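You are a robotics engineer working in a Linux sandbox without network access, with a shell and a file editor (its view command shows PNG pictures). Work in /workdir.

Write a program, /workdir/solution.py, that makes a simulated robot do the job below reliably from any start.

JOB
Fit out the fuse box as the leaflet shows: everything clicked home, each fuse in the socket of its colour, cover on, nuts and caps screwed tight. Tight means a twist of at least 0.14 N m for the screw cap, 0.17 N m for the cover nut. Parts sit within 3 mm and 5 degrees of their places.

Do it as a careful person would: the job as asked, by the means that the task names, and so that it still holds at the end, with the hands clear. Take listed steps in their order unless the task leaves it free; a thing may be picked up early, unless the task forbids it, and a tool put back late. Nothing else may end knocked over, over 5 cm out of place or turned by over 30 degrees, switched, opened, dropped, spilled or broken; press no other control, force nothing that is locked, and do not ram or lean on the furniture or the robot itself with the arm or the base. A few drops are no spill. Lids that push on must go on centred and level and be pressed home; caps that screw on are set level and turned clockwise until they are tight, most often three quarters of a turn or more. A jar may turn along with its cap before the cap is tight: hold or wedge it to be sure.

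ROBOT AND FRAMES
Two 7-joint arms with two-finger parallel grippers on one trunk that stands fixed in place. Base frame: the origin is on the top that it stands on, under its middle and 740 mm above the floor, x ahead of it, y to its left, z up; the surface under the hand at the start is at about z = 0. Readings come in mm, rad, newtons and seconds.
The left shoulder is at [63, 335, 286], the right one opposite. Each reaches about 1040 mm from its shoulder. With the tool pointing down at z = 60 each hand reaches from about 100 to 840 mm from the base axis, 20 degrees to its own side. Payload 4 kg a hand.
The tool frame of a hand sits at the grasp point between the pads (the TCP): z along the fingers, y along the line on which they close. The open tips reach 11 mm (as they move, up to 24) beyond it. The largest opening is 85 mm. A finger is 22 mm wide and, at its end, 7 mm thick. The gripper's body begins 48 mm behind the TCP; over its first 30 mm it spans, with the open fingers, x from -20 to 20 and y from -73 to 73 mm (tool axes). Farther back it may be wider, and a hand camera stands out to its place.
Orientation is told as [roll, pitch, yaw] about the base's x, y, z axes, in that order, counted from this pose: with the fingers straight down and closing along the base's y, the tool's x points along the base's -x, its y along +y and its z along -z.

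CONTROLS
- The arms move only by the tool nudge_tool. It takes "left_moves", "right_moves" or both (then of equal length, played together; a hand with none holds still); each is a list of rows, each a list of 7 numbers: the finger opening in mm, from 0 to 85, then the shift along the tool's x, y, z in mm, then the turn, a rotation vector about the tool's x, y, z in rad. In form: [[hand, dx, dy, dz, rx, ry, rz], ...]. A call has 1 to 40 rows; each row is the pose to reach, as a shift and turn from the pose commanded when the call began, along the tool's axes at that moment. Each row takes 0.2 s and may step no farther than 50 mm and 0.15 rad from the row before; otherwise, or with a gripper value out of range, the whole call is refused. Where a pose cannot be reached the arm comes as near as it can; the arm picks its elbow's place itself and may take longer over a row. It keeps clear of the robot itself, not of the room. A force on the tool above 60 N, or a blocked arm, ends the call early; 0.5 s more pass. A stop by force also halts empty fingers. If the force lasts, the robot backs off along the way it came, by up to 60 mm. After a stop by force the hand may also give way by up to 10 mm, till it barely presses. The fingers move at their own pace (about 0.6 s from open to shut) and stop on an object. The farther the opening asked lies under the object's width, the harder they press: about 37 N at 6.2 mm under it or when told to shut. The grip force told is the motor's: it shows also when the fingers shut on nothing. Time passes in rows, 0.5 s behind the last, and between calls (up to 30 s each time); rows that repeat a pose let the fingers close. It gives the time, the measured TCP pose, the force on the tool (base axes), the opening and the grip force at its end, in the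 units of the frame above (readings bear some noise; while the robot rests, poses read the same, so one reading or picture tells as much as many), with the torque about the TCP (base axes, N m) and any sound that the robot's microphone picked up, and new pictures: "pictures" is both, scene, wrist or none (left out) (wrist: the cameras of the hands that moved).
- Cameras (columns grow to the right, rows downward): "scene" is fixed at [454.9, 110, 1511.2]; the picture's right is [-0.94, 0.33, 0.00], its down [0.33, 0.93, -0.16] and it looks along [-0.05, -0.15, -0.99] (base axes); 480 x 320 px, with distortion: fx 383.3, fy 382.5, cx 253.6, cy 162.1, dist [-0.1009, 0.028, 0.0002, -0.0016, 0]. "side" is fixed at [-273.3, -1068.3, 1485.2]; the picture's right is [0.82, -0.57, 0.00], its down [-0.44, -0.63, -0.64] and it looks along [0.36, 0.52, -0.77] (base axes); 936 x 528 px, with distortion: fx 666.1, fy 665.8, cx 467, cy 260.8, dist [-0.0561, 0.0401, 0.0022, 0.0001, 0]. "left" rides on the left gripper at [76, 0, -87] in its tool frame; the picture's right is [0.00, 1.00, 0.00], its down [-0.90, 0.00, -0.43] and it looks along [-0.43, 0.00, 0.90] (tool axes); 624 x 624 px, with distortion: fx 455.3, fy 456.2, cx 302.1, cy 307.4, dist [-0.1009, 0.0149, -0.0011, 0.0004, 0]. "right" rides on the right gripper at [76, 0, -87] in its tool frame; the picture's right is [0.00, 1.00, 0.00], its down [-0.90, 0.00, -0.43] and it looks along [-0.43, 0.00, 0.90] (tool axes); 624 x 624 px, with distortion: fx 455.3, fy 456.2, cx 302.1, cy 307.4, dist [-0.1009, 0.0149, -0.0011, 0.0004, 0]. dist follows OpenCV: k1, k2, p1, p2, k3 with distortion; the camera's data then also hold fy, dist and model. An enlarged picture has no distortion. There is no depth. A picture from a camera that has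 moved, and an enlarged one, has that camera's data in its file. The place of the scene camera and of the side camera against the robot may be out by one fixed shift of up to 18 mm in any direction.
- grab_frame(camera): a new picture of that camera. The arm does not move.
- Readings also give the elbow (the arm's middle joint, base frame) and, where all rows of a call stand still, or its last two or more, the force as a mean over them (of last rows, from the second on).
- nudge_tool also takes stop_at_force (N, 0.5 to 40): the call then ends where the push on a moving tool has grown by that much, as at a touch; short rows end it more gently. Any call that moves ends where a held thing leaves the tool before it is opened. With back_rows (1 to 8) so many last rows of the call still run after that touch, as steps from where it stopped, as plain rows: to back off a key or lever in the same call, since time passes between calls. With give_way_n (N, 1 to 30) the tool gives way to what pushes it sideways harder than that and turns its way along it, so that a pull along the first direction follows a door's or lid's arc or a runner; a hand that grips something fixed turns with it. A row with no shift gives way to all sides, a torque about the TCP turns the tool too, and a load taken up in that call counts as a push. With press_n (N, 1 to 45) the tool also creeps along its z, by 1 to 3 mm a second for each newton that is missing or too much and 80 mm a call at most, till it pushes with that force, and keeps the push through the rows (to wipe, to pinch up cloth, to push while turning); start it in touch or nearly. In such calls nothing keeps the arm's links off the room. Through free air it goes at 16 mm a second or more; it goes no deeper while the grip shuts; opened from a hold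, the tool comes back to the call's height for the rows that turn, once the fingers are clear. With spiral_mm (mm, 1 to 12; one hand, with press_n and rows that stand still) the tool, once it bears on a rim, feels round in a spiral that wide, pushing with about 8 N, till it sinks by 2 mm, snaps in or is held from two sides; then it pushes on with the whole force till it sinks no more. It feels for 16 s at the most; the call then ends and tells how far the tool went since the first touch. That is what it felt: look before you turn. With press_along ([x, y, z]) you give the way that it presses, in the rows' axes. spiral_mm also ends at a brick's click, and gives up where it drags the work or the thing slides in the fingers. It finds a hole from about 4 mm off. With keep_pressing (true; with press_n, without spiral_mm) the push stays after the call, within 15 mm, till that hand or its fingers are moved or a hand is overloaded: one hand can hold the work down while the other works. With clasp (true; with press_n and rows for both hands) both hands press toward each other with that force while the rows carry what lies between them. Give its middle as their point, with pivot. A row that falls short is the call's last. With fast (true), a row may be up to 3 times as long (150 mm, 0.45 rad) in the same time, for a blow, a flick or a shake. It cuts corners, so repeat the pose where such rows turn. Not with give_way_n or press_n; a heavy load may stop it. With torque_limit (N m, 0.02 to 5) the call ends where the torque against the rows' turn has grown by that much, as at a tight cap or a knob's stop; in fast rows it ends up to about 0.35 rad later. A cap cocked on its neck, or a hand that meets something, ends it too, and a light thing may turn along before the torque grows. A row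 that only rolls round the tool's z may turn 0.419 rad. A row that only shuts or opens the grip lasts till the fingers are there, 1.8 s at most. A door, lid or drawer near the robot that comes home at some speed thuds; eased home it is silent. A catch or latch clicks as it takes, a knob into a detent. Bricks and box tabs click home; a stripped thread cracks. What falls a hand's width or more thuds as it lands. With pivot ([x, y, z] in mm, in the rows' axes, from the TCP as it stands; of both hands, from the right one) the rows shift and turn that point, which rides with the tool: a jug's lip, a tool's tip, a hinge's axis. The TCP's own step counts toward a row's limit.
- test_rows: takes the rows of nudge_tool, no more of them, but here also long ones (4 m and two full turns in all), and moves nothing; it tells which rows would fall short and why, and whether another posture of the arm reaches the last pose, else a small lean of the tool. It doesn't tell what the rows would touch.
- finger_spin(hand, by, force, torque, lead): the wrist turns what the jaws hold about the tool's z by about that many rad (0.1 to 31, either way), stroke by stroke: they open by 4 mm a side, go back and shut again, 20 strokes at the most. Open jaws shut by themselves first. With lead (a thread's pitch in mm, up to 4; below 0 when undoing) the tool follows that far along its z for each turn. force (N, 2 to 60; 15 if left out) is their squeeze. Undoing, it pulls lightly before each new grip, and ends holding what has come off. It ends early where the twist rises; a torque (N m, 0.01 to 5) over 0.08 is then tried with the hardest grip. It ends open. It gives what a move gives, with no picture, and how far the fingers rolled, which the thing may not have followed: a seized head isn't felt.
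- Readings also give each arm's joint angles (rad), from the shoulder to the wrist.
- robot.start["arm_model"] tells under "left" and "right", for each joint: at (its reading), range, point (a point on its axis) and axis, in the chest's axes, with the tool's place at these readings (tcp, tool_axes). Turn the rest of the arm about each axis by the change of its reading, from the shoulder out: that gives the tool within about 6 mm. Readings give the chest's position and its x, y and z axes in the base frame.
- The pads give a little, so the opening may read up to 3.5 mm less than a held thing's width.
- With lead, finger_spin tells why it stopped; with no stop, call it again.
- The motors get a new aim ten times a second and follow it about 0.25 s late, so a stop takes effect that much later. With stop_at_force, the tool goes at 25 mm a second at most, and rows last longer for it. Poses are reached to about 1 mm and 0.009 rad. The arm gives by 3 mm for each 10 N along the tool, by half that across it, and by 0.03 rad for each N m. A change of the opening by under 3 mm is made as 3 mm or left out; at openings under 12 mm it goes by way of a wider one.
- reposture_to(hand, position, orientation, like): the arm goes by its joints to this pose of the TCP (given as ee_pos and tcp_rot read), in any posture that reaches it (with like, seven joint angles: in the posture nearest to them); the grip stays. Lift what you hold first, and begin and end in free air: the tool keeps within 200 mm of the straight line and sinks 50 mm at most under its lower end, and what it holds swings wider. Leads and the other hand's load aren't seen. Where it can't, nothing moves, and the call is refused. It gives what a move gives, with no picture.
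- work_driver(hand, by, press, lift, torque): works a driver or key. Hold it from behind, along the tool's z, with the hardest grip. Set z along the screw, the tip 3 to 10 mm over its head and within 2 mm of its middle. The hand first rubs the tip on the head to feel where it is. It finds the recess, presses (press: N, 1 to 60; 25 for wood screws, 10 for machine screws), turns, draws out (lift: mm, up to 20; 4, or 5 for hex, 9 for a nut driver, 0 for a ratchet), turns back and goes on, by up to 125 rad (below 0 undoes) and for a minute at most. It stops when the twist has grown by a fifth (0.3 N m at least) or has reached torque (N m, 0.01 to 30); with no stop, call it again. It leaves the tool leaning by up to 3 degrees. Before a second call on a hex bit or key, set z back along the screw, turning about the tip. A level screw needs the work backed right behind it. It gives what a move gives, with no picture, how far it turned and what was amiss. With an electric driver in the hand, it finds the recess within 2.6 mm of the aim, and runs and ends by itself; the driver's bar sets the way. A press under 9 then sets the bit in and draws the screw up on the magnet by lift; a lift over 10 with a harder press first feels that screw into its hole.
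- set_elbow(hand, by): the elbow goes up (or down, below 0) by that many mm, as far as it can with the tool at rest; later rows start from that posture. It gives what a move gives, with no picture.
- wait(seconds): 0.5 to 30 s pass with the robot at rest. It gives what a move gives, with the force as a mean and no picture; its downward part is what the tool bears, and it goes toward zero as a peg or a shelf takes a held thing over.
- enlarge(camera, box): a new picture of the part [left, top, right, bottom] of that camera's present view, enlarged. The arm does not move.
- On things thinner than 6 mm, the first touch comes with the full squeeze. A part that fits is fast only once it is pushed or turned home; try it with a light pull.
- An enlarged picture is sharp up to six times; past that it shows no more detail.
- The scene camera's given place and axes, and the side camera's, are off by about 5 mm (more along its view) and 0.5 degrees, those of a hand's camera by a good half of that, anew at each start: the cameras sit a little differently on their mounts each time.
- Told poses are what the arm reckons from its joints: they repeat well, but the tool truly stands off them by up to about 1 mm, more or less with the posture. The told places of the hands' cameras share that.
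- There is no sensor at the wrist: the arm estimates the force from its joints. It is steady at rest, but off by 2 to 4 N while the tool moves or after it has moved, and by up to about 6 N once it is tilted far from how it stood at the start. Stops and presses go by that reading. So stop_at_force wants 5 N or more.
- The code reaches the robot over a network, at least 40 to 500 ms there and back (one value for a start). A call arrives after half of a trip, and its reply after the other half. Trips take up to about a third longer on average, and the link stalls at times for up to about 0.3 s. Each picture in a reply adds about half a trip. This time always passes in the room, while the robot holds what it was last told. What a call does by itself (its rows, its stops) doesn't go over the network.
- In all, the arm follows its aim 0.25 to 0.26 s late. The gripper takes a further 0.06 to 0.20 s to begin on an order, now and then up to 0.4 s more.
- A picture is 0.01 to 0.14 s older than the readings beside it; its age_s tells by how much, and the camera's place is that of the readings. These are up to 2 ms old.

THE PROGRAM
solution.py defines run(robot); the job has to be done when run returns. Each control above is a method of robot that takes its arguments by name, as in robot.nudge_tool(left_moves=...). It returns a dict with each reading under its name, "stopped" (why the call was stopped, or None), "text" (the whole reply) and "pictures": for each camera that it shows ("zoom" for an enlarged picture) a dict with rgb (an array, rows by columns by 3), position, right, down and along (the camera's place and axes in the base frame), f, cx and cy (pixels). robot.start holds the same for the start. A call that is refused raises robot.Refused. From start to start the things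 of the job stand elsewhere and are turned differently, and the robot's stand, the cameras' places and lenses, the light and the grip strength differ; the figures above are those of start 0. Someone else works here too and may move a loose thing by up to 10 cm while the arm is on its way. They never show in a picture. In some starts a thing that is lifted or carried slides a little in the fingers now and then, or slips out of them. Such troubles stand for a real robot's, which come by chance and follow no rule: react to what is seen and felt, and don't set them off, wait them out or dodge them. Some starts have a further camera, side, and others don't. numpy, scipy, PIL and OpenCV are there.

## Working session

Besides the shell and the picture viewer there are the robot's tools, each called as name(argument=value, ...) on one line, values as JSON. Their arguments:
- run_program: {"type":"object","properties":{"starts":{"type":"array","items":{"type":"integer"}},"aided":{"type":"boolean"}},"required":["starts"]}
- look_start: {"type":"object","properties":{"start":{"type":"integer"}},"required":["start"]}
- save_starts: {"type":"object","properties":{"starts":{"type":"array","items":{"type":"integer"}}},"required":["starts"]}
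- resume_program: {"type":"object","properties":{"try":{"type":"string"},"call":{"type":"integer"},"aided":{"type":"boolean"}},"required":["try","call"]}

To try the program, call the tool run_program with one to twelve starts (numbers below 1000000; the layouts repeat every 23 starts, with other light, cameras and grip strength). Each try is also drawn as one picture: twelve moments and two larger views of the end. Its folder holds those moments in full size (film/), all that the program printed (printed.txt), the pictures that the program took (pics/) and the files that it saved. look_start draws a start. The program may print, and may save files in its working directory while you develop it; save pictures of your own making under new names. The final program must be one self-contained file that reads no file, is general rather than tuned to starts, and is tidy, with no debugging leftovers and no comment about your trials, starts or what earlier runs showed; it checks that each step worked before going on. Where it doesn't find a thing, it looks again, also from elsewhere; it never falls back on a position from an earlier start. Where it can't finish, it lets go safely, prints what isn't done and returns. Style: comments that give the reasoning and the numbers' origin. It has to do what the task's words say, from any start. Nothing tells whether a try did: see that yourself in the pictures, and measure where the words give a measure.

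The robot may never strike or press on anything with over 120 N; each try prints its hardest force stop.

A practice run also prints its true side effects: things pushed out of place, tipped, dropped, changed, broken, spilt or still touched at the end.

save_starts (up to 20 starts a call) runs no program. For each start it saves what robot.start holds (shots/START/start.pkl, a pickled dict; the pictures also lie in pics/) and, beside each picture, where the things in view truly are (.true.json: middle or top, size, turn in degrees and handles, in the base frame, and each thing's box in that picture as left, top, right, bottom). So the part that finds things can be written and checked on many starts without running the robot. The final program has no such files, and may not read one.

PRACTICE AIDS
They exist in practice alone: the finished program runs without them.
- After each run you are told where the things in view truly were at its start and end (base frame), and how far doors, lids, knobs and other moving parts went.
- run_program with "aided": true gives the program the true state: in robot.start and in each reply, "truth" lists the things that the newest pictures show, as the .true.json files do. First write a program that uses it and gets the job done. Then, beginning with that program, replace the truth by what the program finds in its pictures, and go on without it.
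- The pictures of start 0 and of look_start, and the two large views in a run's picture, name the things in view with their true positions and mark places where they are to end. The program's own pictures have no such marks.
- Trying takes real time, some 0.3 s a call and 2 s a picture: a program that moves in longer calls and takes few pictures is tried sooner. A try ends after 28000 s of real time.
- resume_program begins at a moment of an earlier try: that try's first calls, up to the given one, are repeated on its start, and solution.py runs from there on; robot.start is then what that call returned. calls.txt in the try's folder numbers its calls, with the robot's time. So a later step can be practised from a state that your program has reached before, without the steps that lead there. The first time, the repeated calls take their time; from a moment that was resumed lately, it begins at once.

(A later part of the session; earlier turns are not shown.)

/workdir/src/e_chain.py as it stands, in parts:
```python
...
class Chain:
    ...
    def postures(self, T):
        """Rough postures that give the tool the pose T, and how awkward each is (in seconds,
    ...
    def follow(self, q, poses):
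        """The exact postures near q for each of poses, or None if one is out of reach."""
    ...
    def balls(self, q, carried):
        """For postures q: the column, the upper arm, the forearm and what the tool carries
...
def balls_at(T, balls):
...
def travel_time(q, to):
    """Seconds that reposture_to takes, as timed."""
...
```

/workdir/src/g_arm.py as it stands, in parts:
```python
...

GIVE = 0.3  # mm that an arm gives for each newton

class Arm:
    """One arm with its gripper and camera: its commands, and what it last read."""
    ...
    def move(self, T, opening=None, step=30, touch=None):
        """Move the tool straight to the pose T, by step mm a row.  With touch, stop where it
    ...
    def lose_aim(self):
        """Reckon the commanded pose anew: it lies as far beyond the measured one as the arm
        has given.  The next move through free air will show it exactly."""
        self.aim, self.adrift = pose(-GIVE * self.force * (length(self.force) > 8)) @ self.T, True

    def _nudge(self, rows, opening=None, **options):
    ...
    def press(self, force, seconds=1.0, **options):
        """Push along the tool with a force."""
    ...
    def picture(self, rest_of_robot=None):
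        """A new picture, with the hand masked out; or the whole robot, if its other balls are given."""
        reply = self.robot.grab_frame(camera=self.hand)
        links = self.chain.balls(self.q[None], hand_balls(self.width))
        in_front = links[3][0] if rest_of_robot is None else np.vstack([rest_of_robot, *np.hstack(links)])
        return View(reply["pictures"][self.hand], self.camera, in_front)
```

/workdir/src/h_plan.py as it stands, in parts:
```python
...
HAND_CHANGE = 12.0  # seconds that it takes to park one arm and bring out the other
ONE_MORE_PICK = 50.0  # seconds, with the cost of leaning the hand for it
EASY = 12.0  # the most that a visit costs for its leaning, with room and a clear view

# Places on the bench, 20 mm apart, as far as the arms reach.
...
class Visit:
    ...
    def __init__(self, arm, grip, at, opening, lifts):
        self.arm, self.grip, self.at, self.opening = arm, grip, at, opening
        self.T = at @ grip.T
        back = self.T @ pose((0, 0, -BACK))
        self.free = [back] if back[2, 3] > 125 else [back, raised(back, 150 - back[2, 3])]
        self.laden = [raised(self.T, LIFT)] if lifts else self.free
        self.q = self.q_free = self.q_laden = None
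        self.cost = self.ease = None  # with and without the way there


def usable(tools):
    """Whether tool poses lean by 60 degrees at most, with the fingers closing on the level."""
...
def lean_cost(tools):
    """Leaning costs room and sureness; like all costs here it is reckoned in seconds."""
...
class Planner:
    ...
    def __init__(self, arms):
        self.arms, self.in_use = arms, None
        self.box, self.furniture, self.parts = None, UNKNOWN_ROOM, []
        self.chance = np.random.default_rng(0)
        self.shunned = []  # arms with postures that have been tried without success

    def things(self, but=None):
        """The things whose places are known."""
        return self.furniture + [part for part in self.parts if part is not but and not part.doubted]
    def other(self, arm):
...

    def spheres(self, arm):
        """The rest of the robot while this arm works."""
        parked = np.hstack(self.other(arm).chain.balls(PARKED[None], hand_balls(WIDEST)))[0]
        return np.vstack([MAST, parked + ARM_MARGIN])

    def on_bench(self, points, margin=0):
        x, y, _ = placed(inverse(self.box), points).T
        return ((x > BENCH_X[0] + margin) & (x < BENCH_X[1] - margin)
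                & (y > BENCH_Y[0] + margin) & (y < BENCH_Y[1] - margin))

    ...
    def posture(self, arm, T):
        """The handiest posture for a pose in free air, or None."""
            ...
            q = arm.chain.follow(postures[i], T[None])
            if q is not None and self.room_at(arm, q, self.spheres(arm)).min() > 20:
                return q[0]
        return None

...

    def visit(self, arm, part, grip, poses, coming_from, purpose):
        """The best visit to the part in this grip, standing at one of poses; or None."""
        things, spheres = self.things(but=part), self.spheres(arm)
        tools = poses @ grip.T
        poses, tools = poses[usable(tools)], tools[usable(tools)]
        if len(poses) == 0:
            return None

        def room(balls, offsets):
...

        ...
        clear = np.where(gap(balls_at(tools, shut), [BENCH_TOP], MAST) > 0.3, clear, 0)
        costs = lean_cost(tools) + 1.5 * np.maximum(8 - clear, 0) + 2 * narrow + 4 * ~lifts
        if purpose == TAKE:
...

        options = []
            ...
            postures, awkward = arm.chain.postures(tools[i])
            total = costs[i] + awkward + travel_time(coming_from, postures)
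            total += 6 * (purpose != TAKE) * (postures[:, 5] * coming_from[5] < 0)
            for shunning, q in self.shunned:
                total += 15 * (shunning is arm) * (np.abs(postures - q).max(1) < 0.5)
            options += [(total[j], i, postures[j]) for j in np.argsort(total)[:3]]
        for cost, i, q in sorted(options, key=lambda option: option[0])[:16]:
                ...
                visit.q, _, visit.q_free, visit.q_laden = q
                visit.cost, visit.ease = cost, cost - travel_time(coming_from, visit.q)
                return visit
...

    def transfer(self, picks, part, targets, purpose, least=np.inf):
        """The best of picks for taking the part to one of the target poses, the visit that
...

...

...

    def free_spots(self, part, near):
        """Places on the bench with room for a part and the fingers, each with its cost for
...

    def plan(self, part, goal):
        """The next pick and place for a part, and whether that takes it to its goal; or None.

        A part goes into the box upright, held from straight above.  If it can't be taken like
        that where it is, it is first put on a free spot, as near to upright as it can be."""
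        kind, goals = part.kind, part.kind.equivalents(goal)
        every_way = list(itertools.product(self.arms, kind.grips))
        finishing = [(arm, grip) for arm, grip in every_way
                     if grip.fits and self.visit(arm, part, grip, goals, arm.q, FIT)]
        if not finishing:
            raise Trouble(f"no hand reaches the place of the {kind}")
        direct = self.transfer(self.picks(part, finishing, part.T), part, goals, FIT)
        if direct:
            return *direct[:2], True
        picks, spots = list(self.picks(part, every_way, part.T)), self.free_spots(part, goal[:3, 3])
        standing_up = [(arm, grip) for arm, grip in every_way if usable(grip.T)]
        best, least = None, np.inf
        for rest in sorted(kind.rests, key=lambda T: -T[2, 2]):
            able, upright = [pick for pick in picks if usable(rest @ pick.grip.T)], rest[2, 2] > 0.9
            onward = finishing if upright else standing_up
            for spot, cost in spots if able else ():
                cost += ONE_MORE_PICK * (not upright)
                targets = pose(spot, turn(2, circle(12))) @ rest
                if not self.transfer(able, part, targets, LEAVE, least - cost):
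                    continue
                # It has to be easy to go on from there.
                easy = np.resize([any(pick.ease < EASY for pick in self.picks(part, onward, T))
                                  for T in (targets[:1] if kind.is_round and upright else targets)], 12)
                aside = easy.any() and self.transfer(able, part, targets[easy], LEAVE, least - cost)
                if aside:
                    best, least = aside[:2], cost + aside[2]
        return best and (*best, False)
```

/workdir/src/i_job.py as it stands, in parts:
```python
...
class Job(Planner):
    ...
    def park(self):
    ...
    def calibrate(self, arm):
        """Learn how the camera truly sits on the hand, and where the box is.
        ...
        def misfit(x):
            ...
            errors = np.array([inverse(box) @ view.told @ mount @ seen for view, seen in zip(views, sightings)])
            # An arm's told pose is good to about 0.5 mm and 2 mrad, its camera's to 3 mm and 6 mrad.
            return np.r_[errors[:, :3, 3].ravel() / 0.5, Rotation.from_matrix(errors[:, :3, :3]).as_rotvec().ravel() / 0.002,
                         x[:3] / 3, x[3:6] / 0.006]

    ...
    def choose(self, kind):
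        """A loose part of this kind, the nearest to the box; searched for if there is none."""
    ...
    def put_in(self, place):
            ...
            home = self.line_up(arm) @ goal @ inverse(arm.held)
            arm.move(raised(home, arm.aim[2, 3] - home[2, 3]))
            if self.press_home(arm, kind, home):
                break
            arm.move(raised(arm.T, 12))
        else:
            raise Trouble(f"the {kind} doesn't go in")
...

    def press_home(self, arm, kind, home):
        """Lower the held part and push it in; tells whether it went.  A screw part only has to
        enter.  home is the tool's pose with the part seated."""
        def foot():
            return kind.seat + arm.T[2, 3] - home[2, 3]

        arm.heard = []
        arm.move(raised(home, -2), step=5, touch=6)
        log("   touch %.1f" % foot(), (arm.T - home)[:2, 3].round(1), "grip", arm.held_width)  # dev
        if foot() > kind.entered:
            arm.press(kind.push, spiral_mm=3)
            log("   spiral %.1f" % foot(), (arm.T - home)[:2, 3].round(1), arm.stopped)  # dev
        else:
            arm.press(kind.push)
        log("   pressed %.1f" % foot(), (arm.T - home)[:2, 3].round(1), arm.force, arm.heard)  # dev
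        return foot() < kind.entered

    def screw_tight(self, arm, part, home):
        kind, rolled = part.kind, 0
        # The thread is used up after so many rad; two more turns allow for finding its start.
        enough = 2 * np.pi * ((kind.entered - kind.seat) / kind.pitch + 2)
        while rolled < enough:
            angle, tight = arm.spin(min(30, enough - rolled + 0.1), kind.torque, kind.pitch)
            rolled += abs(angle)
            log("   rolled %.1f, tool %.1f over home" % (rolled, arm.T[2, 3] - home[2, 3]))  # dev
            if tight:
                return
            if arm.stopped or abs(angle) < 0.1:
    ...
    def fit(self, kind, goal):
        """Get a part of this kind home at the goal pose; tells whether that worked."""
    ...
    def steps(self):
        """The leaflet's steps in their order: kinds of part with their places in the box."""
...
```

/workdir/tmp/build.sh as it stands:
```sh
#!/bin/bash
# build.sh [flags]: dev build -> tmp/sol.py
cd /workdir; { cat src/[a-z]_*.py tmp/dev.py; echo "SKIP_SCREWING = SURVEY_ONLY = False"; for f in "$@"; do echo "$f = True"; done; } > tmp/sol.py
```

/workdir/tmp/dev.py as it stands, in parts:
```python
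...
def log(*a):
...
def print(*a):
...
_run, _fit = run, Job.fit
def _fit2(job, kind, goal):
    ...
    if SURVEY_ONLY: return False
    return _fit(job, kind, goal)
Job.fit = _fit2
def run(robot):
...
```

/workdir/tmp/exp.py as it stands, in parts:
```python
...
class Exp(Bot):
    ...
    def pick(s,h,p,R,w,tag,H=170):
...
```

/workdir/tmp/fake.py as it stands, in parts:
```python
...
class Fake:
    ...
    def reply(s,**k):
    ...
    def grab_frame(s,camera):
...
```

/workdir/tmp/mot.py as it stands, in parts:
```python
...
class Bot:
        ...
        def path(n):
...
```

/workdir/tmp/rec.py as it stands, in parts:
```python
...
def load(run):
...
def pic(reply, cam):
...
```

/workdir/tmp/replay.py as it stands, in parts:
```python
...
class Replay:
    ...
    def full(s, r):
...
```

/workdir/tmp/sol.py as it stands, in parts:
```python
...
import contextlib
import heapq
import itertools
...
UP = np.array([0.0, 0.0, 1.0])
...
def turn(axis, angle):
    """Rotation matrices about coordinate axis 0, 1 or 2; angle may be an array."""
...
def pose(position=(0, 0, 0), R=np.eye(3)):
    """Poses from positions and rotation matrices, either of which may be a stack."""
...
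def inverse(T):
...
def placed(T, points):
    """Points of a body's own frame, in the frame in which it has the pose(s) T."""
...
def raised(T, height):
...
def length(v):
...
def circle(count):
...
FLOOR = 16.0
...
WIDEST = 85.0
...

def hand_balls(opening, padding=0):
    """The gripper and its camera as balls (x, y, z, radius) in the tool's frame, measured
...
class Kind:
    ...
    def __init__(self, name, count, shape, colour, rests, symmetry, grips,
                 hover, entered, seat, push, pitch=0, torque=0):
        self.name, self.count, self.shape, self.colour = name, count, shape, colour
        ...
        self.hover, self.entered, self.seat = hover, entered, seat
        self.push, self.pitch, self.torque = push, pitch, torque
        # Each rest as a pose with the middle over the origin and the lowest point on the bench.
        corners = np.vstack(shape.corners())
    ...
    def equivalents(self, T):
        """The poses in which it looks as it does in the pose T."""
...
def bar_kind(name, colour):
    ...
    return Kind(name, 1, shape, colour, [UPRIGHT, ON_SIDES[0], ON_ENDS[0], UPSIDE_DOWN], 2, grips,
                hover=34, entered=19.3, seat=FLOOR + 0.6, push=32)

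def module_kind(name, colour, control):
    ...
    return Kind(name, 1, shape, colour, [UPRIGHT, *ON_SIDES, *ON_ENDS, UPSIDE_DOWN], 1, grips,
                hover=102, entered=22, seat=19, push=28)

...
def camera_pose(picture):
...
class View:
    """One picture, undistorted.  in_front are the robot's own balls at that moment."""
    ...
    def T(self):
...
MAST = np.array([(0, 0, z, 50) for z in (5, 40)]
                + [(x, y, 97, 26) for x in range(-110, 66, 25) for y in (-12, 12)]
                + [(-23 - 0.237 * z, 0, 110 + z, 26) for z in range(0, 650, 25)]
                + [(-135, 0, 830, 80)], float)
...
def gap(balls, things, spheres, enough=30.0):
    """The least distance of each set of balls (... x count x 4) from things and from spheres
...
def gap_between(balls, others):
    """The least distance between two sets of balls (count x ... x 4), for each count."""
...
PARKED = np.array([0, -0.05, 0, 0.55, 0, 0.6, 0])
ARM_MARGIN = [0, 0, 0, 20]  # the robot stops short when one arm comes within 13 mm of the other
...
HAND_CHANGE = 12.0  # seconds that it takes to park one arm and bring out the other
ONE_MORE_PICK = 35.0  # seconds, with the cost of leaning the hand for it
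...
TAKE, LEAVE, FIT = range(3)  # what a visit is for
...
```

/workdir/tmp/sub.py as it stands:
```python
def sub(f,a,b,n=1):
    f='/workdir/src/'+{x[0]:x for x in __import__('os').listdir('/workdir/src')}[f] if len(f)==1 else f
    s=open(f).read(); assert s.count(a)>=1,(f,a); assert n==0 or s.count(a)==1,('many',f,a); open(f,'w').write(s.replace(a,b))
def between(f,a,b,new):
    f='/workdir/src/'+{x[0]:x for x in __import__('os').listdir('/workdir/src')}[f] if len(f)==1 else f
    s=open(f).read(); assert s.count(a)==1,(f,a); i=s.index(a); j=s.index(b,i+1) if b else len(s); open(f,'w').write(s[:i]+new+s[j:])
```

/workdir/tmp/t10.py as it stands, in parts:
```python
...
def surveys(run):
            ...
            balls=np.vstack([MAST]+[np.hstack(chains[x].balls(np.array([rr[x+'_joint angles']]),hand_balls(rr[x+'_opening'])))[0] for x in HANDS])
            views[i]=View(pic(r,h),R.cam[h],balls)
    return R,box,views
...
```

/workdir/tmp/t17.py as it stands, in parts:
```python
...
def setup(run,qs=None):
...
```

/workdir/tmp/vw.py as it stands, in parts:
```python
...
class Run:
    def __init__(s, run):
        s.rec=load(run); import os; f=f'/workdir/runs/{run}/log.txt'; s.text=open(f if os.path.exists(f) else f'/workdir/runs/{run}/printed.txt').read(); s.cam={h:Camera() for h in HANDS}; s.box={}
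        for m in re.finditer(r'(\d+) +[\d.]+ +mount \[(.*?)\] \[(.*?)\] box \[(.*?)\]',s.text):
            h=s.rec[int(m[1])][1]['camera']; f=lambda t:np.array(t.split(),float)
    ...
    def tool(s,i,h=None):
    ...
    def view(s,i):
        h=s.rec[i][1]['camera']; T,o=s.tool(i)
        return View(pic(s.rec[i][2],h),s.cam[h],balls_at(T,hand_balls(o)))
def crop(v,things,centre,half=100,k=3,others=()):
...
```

```bash
cd /workdir; python - <<'E'
import sys; sys.path.insert(0,'tmp')
from sub import *
sub('g','''        reply = self.robot.grab_frame(camera=self.hand)
''','''        picture = self.robot.grab_frame(camera=self.hand)["pictures"][self.hand]
        # The camera's told place lies up to 2 mm off that of the tool that carries it, in a
        # direction that doesn't turn with the hand.  It is the tool's place that counts.
        picture = {**picture, "position": placed(self.T, self.camera_pose[:3, 3])}
''')
sub('g','View(reply["pictures"][self.hand], self.camera, in_front)','View(picture, self.camera, in_front)')
sub('g','''        self.aim, self.adrift = pose(-GIVE * self.force * (length(self.force) > 8)) @ self.T, True
''','''        push = -self.force @ self.T[:3, 2]
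        self.aim, self.adrift = self.T @ pose(GIVE * push * (push > 8) * UP), True
''')
sub('g','GIVE = 0.3  # mm that an arm gives for each newton','GIVE = 0.5  # mm that the commanded pose runs ahead for each newton pressed along the tool')
sub('i','x[:3] / 3, x[3:6] / 0.006]','x[:3] / 4, x[3:6] / 0.006]')
sub('i',"its camera's to 3 mm and 6 mrad","its camera's to 4 mm and 6 mrad")
sub('i','''            arm.move(raised(home, arm.aim[2, 3] - home[2, 3]))
            if self.press_home(arm, kind, home):
                break
            arm.move(raised(arm.T, 12))
''','''            if self.press_home(arm, kind, home):
                break
''')
between('i','    def press_home(','    def screw_tight(','''    def press_home(self, arm, kind, home):
        """Lower the held part and push it in; tells whether it went.  A screw part only has to
        enter.  home is the tool's pose with the part seated."""
        def foot():
            return kind.seat + arm.T[2, 3] - home[2, 3]

        arm.heard = []
        # The arm strays by up to 1 mm on its way down, which is made up for just over the rim.
        for height, step in ((kind.entered + 7, 6), (kind.seat - 4, 3)):
            arm.move(raised(home, foot() - kind.seat) @ inverse(arm.T) @ arm.aim)
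            if arm.move(raised(arm.aim, height - foot()), step=step, touch=6):
                break
        log("   touch %.1f" % foot(), (arm.T - home)[:2, 3].round(1), "grip", arm.held_width)  # dev
        if foot() > kind.entered:
            arm.press(kind.push, spiral_mm=3)
            log("   spiral %.1f" % foot(), (arm.T - home)[:2, 3].round(1), (arm.stopped or "")[30:70])  # dev
        for force in (kind.push, kind.push + 10) if kind.clicks else (kind.push,):
            if foot() < kind.entered and "snap" not in arm.heard:
                arm.press(force)
                log("   pressed %.1f" % foot(), (arm.T - home)[:2, 3].round(1), arm.force, set(arm.heard))  # dev
        if "snap" in arm.heard or foot() < kind.entered and not kind.clicks:
            return True
        # Take it out again, gently: if it resists, it is fast although no click was heard.
        arm.move(raised(arm.T, 0.5))
        return arm.move(raised(arm.aim, 12), step=3, touch=10) and foot() < kind.entered + 2

''')
sub('c','''        self.push, self.pitch, self.torque = push, pitch, torque
''','''        self.push, self.clicks, self.pitch, self.torque = push, clicks, pitch, torque
''')
sub('c','push, pitch=0, torque=0):','push, clicks=False, pitch=0, torque=0):')
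sub('c','seat=FLOOR + 0.6, push=32)','seat=FLOOR + 0.6, push=32, clicks=True)',0)
sub('c','seat=19, push=28)','seat=19, push=28, clicks=True)')
s=open('tmp/vw.py').read()
s=s.replace("        return View(pic(s.rec[i][2],h),s.cam[h],balls_at(T,hand_balls(o)))","        return View(s.pic(i),s.cam[h],balls_at(T,hand_balls(o)))\n    def pic(s,i):\n        h=s.rec[i][1]['camera']; p=pic(s.rec[i][2],h)\n        if s.new: p['position']=placed(s.tool(i)[0],(inverse(s.tool(0,h)[0])@camera_pose(s.rec[0][2]['pictures'][h]))[:3,3])\n        return p")
s=s.replace("s.rec=load(run);","s.rec=load(run); s.new=int(run[:3])>18;")
open('tmp/vw.py','w').write(s)
s=open('tmp/t10.py').read(); s=s.replace("View(pic(r,h),","View(R.pic(i),"); open('tmp/t10.py','w').write(s)
# dev: extra pictures of the box when a step fails
s=open('tmp/dev.py').read()
s=s.replace("    return _fit(job, kind, goal)\n","""    ok = _fit(job, kind, goal)
    if not ok and type(job.robot).__name__ == 'Recorder':
        try:
            arm = job.in_use or job.arms[1]; keep = arm.camera.mount, arm.box; log('EXTRA'); job.calibrate(arm); arm.camera.mount, arm.box = keep
        except Exception as e: log('extra failed', e)
    return ok
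""")
open('tmp/dev.py','w').write(s)
s=open('tmp/vw.py').read(); s=s.replace("s.text):","s.text.split('EXTRA')[0]):"); open('tmp/vw.py','w').write(s)
E
grep -n "GIVE" src/*.py; bash tmp/build.sh SKIP_SCREWING; cd tmp; cat > t22.py <<'E'
from t17 import *
import builtins
def trial(run,verbose=False):
    r,j=setup(run)
    sol.fit_edges=lambda v,s,T,*a,**k:(T,1.); sol.colour_match=lambda *a:(1,1,1); sol.SKIP_SCREWING=True
    V=type('V',(),dict(taken_by=lambda s,t:0))(); j.picture=lambda arm:V; Arm.picture=lambda *a:V; j.look_closely=lambda a,p:None; j.press_home=lambda arm,k,home:arm.move(home) or True
    def search(enough,count):
        for p in j.parts: p.doubted=False
    j.search=search
    take=j.take; n=[0]
    def take2(part,pick): r.width=pick.grip.width; n[0]+=1; take(part,pick)
    j.take=take2; out=[]; t=time.time()
    sol.log=lambda *a:print(*a) if verbose and 'plan' in a[0] or a[0]=='PRINT' else 0
    for k,g in j.steps():
        n[0]=0; ok=j.fit(k,g); out.append(str(n[0]) if ok else 'X')
        if not ok: print('FAILED',k); break
    j.park(); print(run,''.join(out),'sim %.0f legs %d cpu %.0f'%(r.t,r.legs,time.time()-t),flush=True)
if __name__=='__main__':
    for run in sys.argv[1:]: trial(run,len(sys.argv)==2)
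E
(python t22.py 018_start1 018_start5 018_start6 > a.txt & python t22.py 018_start8 018_start11 018_start20 > b.txt; wait; cat a.txt b.txt | uniq -c)
```

```text
src/g_arm.py:7:GIVE = 0.5  # mm that the commanded pose runs ahead for each newton pressed along the tool
src/g_arm.py:100:        self.aim, self.adrift = self.T @ pose(GIVE * push * (push > 8) * UP), True
      1 PRINT nut: the left arm finds no clear way
      1 018_start1 12243242311211121111 sim 721 legs 125 cpu 44
      8 PRINT yellow fuse: no yellow fuse is to be found
      1 FAILED yellow fuse
      1 018_start5 222232323111X sim 482 legs 82 cpu 25
      1 018_start6 12232232311111121111 sim 638 legs 100 cpu 27
      1 018_start8 11243212111211111111 sim 514 legs 81 cpu 31
      1 018_start11 11223222411111112211 sim 650 legs 107 cpu 33
      3 PRINT grommet: the left arm finds no clear way
      8 PRINT earth bar: no hand reaches the place of the earth bar
      1 FAILED earth bar
      1 018_start20 123X sim 130 legs 24 cpu 23
```

```bash
cd /workdir/tmp; grep SURVEY ../runs/018*/log.txt | cut -c1-120; python t22.py 018_start1 | cut -c1-100 | sed -n '6,26p' & cat > t23.py <<'E'
from t17 import *
r,j=setup('018_start20')
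for k,g in j.steps():
    p=[p for p in j.parts if p.kind is k][0]; out=[]
    for arm in j.arms:
        for gr in k.grips:
            if gr.fits:
                v=j.visit(arm,p,gr,k.equivalents(g),arm.q,FIT); out.append(v and round(v.ease,1))
    print(k,g[:2,3].round(),out); p.T=g; p.installed=True; j.parts.remove(p); j.parts.append(p)
E
python t23.py > a.txt; wait; sed 's/np.float64//g' a.txt
```

```text
../runs/018_start1/log.txt:  47  154.1 SURVEY 20 missing [] colours (1, 0, 2, 3) least q 0.71
../runs/018_start11/log.txt:  48  144.5 SURVEY 20 missing [] colours (1, 0, 2, 3) least q 0.71
../runs/018_start20/log.txt:  44  145.7 SURVEY 20 missing [] colours (1, 0, 2, 3) least q 0.61
../runs/018_start5/log.txt:  56  166.5 SURVEY 19 missing ['yellow fuse'] colours (1, 0, 2, 3) least q 0.70
../runs/018_start6/log.txt:  36  110.0 SURVEY 20 missing [] colours (1, 0, 2, 3) least q 0.63
../runs/018_start8/log.txt:  51  170.6 SURVEY 20 missing [] colours (1, 0, 2, 3) least q 0.70
  plan right [ 167. -191.    7.] lean 30 30 opening 42.0 cost 11.1 5.1
  plan right [ 380. -653.    7.] lean 30 30 opening 42.0 cost 10.2 8.3
  plan right [ 380. -640.    0.] lean 60 30 opening 80.0 cost 17.2 10.4
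  plan right final lean 0 0 opening 30.0 cost 8.0 9.5
  plan right [ 331. -573.    7.] lean 0 0 opening 80.0 cost 3.5 2.8
  plan right [ 460. -660.    0.] lean 30 60 opening 80.0 cost 9.1 14.9
  plan right final lean 0 0 opening 30.0 cost 6.1 8.9
  plan right [580. 380.   0.] lean 45 45 opening 61.0 cost 13.1 8.9
  plan left final lean 0 0 opening 61.0 cost 3.6 5.0
  plan left [618. 380.  18.] lean 0 0 opening 61.0 cost 4.2 5.6
  plan left [613. 361.  18.] lean 15 15 opening 61.0 cost 4.9 3.0
  plan left [600. 460.   0.] lean 30 60 opening 61.0 cost 8.6 20.3
  plan left final lean 0 0 opening 61.0 cost 4.8 5.6
  plan right [ 420. -600.    0.] lean 30 60 opening 61.0 cost 9.4 15.9
  plan right final lean 0 0 opening 61.0 cost 4.0 6.6
  plan left [  71. -137.   18.] lean 0 0 opening 61.0 cost 5.1 4.3
  plan left [ 460. -520.    0.] lean 30 60 opening 61.0 cost 9.1 16.8
  plan right final lean 0 0 opening 61.0 cost 5.7 5.8
  plan right final lean 0 0 opening 37.0 cost 2.3 2.5
  plan right final lean 0 0 opening 37.0 cost 3.8 4.6
  plan right [ 500. -440.    0.] lean 30 30 opening 37.0 cost 7.5 4.5
grommet [ 245. -127.] [11.0, 17.7]
grommet [ 245. -185.] [0.0, None]
grommet [ 245. -243.] [11.0, None]
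earth bar [ 175. -288.] [None, None, None, None]
neutral bar [175. -82.] [3.3, 3.3, 10.3, 10.3]
main switch [ 175. -127.] [1.4, 0.0, 11.5, None]
earth-leakage breaker [ 175. -166.] [1.4, 0.0, None, None]
timer [ 175. -204.] [2.1, 0.0, None, None]
bell transformer [ 175. -243.] [2.8, None, None, None]
green fuse [291. -98.] [1.1, 1.0]
red fuse [ 291. -156.] [1.1, 4.1]
blue fuse [ 291. -214.] [1.1, 7.7]
yellow fuse [ 291. -272.] [1.1, 10.0]
cover [ 225. -185.] [1.4, 0.0, None, None]
nut [243. -75.] [0.0, 0.2]
nut [ 243. -295.] [0.0, None]
cap [291. -98.] [0.2, 0.2]
cap [ 291. -156.] [0.2, 3.1]
cap [ 291. -214.] [0.2, 6.7]
cap [ 291. -272.] [0.2, 9.0]
```

```bash
cd /workdir; python - <<'E'
import sys; sys.path.insert(0,'tmp')
from sub import *
between('h','    def transfer(','    def free_spots(','')
between('h','    def plan(',None,'''    def plan(self, part, goal):
        """The next pick and place for a part, and whether that takes it to its goal; or None.

        A part goes into the box upright, held from straight above.  If it can't be taken like
        that where it is, it is first stood on a free spot; and if it can't be taken for that
        either, it is laid down another way round.  So it is home after up to two more moves."""
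        kind, spots = part.kind, self.free_spots(part, goal[:3, 3])
        stands = [(pose(spot, turn(2, circle(12))) @ rest, toll) for rest in kind.rests for spot, toll in spots]

        def leave(arm, grip, moves, coming_from=None, least=np.inf):
            """The best visit that leaves the part so many moves from home, their cost included."""
            if moves == 0:
                return self.visit(arm, part, grip, kind.equivalents(goal), coming_from, FIT) if grip.fits else None
            best, later = None, min(remaining(a, g, moves - 1) for a in self.arms for g in kind.grips)
            for i, (poses, toll) in enumerate(stands[:len(spots)] if moves == 1 else stands):
                visit = (toll + later + lean_cost(poses[0] @ grip.T) < least
                         and self.visit(arm, part, grip, poses, coming_from, LEAVE))
                if visit and toll + later + visit.cost < least:
                    after = np.min([onward(a, i, moves - 1) + HAND_CHANGE * (a is not arm) for a in self.arms], 0)
                    visit = self.visit(arm, part, grip, poses, coming_from, LEAVE, toll + after)
                    if visit and visit.cost < least:
                        best, least = visit, visit.cost
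            return best

        @functools.cache
        def remaining(arm, grip, moves):
            visit = leave(arm, grip, moves)
            return visit.cost if visit else np.inf

        @functools.cache
        def onward(arm, stand, moves):
            """What it costs for an arm to go on from each of a stand's poses."""
            poses = stands[stand][0]
            costs = np.full(1 if kind.is_round and abs(poses[0, 2, 2]) > 0.9 else len(poses), np.inf)
            for grip in sorted(kind.grips, key=lambda grip: remaining(arm, grip, moves)):
                for i in np.flatnonzero(costs > remaining(arm, grip, moves) + 3):
                    pick = self.visit(arm, part, grip, kind.equivalents(poses[i]), None, TAKE)
                    if pick:
                        costs[i] = min(costs[i], pick.cost + remaining(arm, grip, moves))
            return np.resize(costs, len(poses))

        def cost(pick):
            return pick.cost + HAND_CHANGE * (pick.arm is not self.in_use)

        picks = sorted(filter(None, (self.visit(arm, part, grip, kind.equivalents(part.T), arm.q, TAKE)
                                     for arm in self.arms for grip in kind.grips)), key=cost)
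        best, least = None, np.inf
        for moves, pick in itertools.product(range(3), picks):
            before = cost(pick) + moves * ONE_MORE_PICK
            place = before < least and leave(pick.arm, pick.grip, moves, pick.q_laden, least - before)
            if place and before + place.cost < least:
                best, least = (pick, place, moves == 0), before + place.cost
        return best
''')
sub('h','ONE_MORE_PICK = 50.0  # seconds, with the cost of leaning the hand for it\nEASY = 12.0  # the most that a visit costs for its leaning, with room and a clear view\n','ONE_MORE_PICK = 35.0  # seconds, with an allowance for what may go wrong in it\n')
sub('h','        self.cost = self.ease = None  # with and without the way there\n','        self.cost = None\n')
sub('h','''    def visit(self, arm, part, grip, poses, coming_from, purpose):
        """The best visit to the part in this grip, standing at one of poses; or None."""
        things, spheres = self.things(but=part), self.spheres(arm)
        tools = poses @ grip.T
        poses, tools = poses[usable(tools)], tools[usable(tools)]
        if len(poses) == 0:
            return None
''','''    def visit(self, arm, part, grip, poses, coming_from, purpose, tolls=0):
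        """The best visit to the part in this grip, standing at one of poses; or None.
        Its cost takes in the pose's toll, and the way from a posture if one is given."""
        tools, tolls = poses @ grip.T, tolls + np.zeros(len(poses))
        poses, tools, tolls = (a[usable(tools) & (tolls < np.inf)] for a in (poses, tools, tolls))
        if len(poses) == 0:
            return None
        things, spheres = self.things(but=part), self.spheres(arm)
''')
sub('h','costs = lean_cost(tools) + 1.5','costs = tolls + lean_cost(tools) + 1.5')
sub('h','''            total = costs[i] + awkward + travel_time(coming_from, postures)
            total += 6 * (purpose != TAKE) * (postures[:, 5] * coming_from[5] < 0)
''','''            total = costs[i] + awkward
            if coming_from is not None:
                flips = (purpose != TAKE) & (postures[:, 5] * coming_from[5] < 0)
                total += travel_time(coming_from, postures) + 6 * flips
''')
sub('h','visit.cost, visit.ease = cost, cost - travel_time(coming_from, visit.q)','visit.cost = cost')
sub('a','import heapq','import functools\nimport heapq')
sub('h','''        self.chance = np.random.default_rng(0)
''','''        self.chance = np.random.default_rng(0)
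        # The rest of the robot while an arm works: the mast and the other arm, parked.
        self.spheres = {self.other(arm): np.vstack(
            [MAST, np.hstack(arm.chain.balls(PARKED[None], hand_balls(WIDEST)))[0] + ARM_MARGIN]) for arm in arms}
''')
between('h','    def spheres(','    def on_bench(','')
sub('h','self.spheres(arm)','self.spheres[arm]',0)
sub('i','self.spheres(arm)','self.spheres[arm]',0)
sub('c','def hand_balls(opening, padding=0):','@functools.lru_cache(100)\ndef hand_balls(opening, padding=0):')
E
bash tmp/build.sh SKIP_SCREWING; cd tmp; sed -i 's/round(v.ease,1)/round(v.cost,1)/; s/arm.q,FIT/None,FIT/' t23.py
cat > t24.py <<'E'
from t17 import *
r,j=setup('018_start20'); k,g=j.steps()[3]; p=j.choose(k)
for arm in j.arms:
  for gr in [x for x in k.grips if x.fits][:1]:
    for P in k.equivalents(g):
        T=P@gr.T; shut=hand_balls(gr.width,3); sp=j.spheres[arm]
        print(arm.hand,T[:2,0].round(),'hand gap',[gap(balls_at(raised(T,h),shut[shut[:,3]>4]),j.things(but=p),sp).round() for h in (0,50,110)])
        Q,aw=arm.chain.postures(T)
        for i in np.argsort(aw)[:40:3]:
            q=arm.chain.follow(Q[i],np.array([T,raised(T,110)]))
            if q is not None:
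                L=arm.chain.balls(q,shut); print('   ',aw[i].round(1),q[0],'mast',gap(np.hstack(L[1:3]),[],MAST).round(),'arm',gap(np.hstack(L[1:3]),[],sp[len(MAST):]).round(),'self',gap_between(L[3],np.hstack([L[0],L[1][:,:6]])).round())
E
python t24.py | sed 's/np.float64//g' | head -30; (python t22.py 018_start1 018_start6 > a.txt & python t22.py 018_start8 018_start11 > b.txt; wait; cat a.txt b.txt | uniq -c)
```

```text
left [1. 0.] hand gap [-4.0, -2.0, -7.0]
    0.0 [ 1.38  1.   -0.    1.08  0.    1.06 -1.39] mast [30. 30.] arm [-1.  3.] self [341. 346.]
    2.8 [ 1.21  1.04 -0.41  1.07  0.39  1.1  -1.61] mast [30. 30.] arm [-1.  3.] self [341. 346.]
    2.8 [ 1.21  1.04 -0.4   1.07 -2.75 -1.1   1.53] mast [30. 30.] arm [-1.  3.] self [341. 346.]
    4.2 [ 1.14  1.09 -0.6   1.07 -2.56 -1.14  1.43] mast [30. 30.] arm [-1.  3.] self [340. 345.]
    5.6 [ 1.71  1.1   0.79  1.1  -0.75  1.21 -0.97] mast [30. 30.] arm [-3.  3.] self [337. 343.]
    7.0 [ 1.03  1.2  -0.96  1.06  0.92  1.28 -1.87] mast [30. 30.] arm [-1.  3.] self [338. 343.]
    7.0 [ 1.77  1.16  0.97  1.1   2.23 -1.29  2.24] mast [12. 30.] arm [-6.  0.] self [336. 341.]
    8.4 [ 1.82  1.22  1.15  1.11 -1.06  1.38 -0.84] mast [-8. 12.] arm [-8. -2.] self [334. 339.]
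    8.8 [-1.62 -1.03 -2.74  1.07 -0.39  1.11 -1.13] mast [30. 30.] arm [-1.  3.] self [340. 346.]
    9.0 [ 1.48  1.    0.21  1.09  2.94 -1.07  1.87] mast [30. 30.] arm [-1.  3.] self [340. 346.]
    9.8 [ 1.85  1.29  1.31  1.11  1.93 -1.47  2.34] mast [-24.  -3.] arm [-10.  -4.] self [333. 336.]
    10.2 [-2.05 -1.07  2.54  1.1  -2.56 -1.13  1.45] mast [30. 30.] arm [-1.  3.] self [338. 344.]
    10.2 [-1.54 -1.07 -2.54  1.07  2.57 -1.16  2.11] mast [30. 30.] arm [-1.  3.] self [340. 345.]
    11.2 [ 1.87  1.37  1.47  1.11  1.79 -1.58  2.37] mast [-34. -13.] arm [-11.  -5.] self [331. 330.]
left [-1. -0.] hand gap [-37.0, -34.0, -37.0]
    0.0 [ 1.38  1.   -0.    1.08  0.    1.06  1.75] mast [30. 30.] arm [-1.  3.] self [341. 346.]
    2.8 [ 1.21  1.05 -0.41  1.07  0.39  1.1   1.53] mast [30. 30.] arm [-1.  3.] self [341. 346.]
    2.8 [ 1.21  1.04 -0.4   1.07 -2.75 -1.1  -1.61] mast [30. 30.] arm [-1.  3.] self [341. 346.]
    4.2 [ 1.14  1.09 -0.6   1.06 -2.56 -1.14 -1.71] mast [30. 30.] arm [-1.  3.] self [340. 345.]
    5.6 [ 1.71  1.1   0.79  1.1  -0.75  1.21  2.17] mast [30. 30.] arm [-3.  3.] self [337. 336.]
    7.0 [ 1.03  1.2  -0.96  1.06  0.92  1.28  1.27] mast [30. 30.] arm [-1.  3.] self [338. 343.]
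    7.0 [ 1.77  1.16  0.97  1.1   2.23 -1.29 -0.9 ] mast [12. 30.] arm [-6.  0.] self [336. 331.]
    8.4 [ 1.82  1.22  1.15  1.11 -1.06  1.38  2.3 ] mast [-8. 12.] arm [-8. -2.] self [334. 325.]
    8.8 [-1.62 -1.03 -2.74  1.07 -0.39  1.11  2.01] mast [30. 30.] arm [-1.  3.] self [340. 344.]
    9.0 [ 1.48  1.    0.21  1.09  2.94 -1.07 -1.27] mast [30. 30.] arm [-1.  3.] self [340. 345.]
    9.8 [ 1.85  1.29  1.31  1.11  1.93 -1.47 -0.8 ] mast [-24.  -3.] arm [-10.  -4.] self [332. 319.]
    10.2 [-2.05 -1.07  2.54  1.1  -2.56 -1.13 -1.69] mast [30. 30.] arm [-1.  3.] self [338. 344.]
    10.2 [-1.54 -1.07 -2.54  1.07  2.57 -1.16 -1.03] mast [30. 30.] arm [-1.  3.] self [340. 341.]
    11.2 [ 1.87  1.37  1.47  1.11  1.79 -1.58 -0.77] mast [-34. -13.] arm [-11.  -5.] self [326. 312.]
      1 PRINT nut: the left arm finds no clear way
      1 018_start1 12233232311211121111 sim 689 legs 116 cpu 188
      1 018_start6 12232232311111121111 sim 644 legs 100 cpu 129
      1 018_start8 11233212111211111111 sim 502 legs 76 cpu 95
      1 018_start11 11223222311111112211 sim 619 legs 107 cpu 155
```

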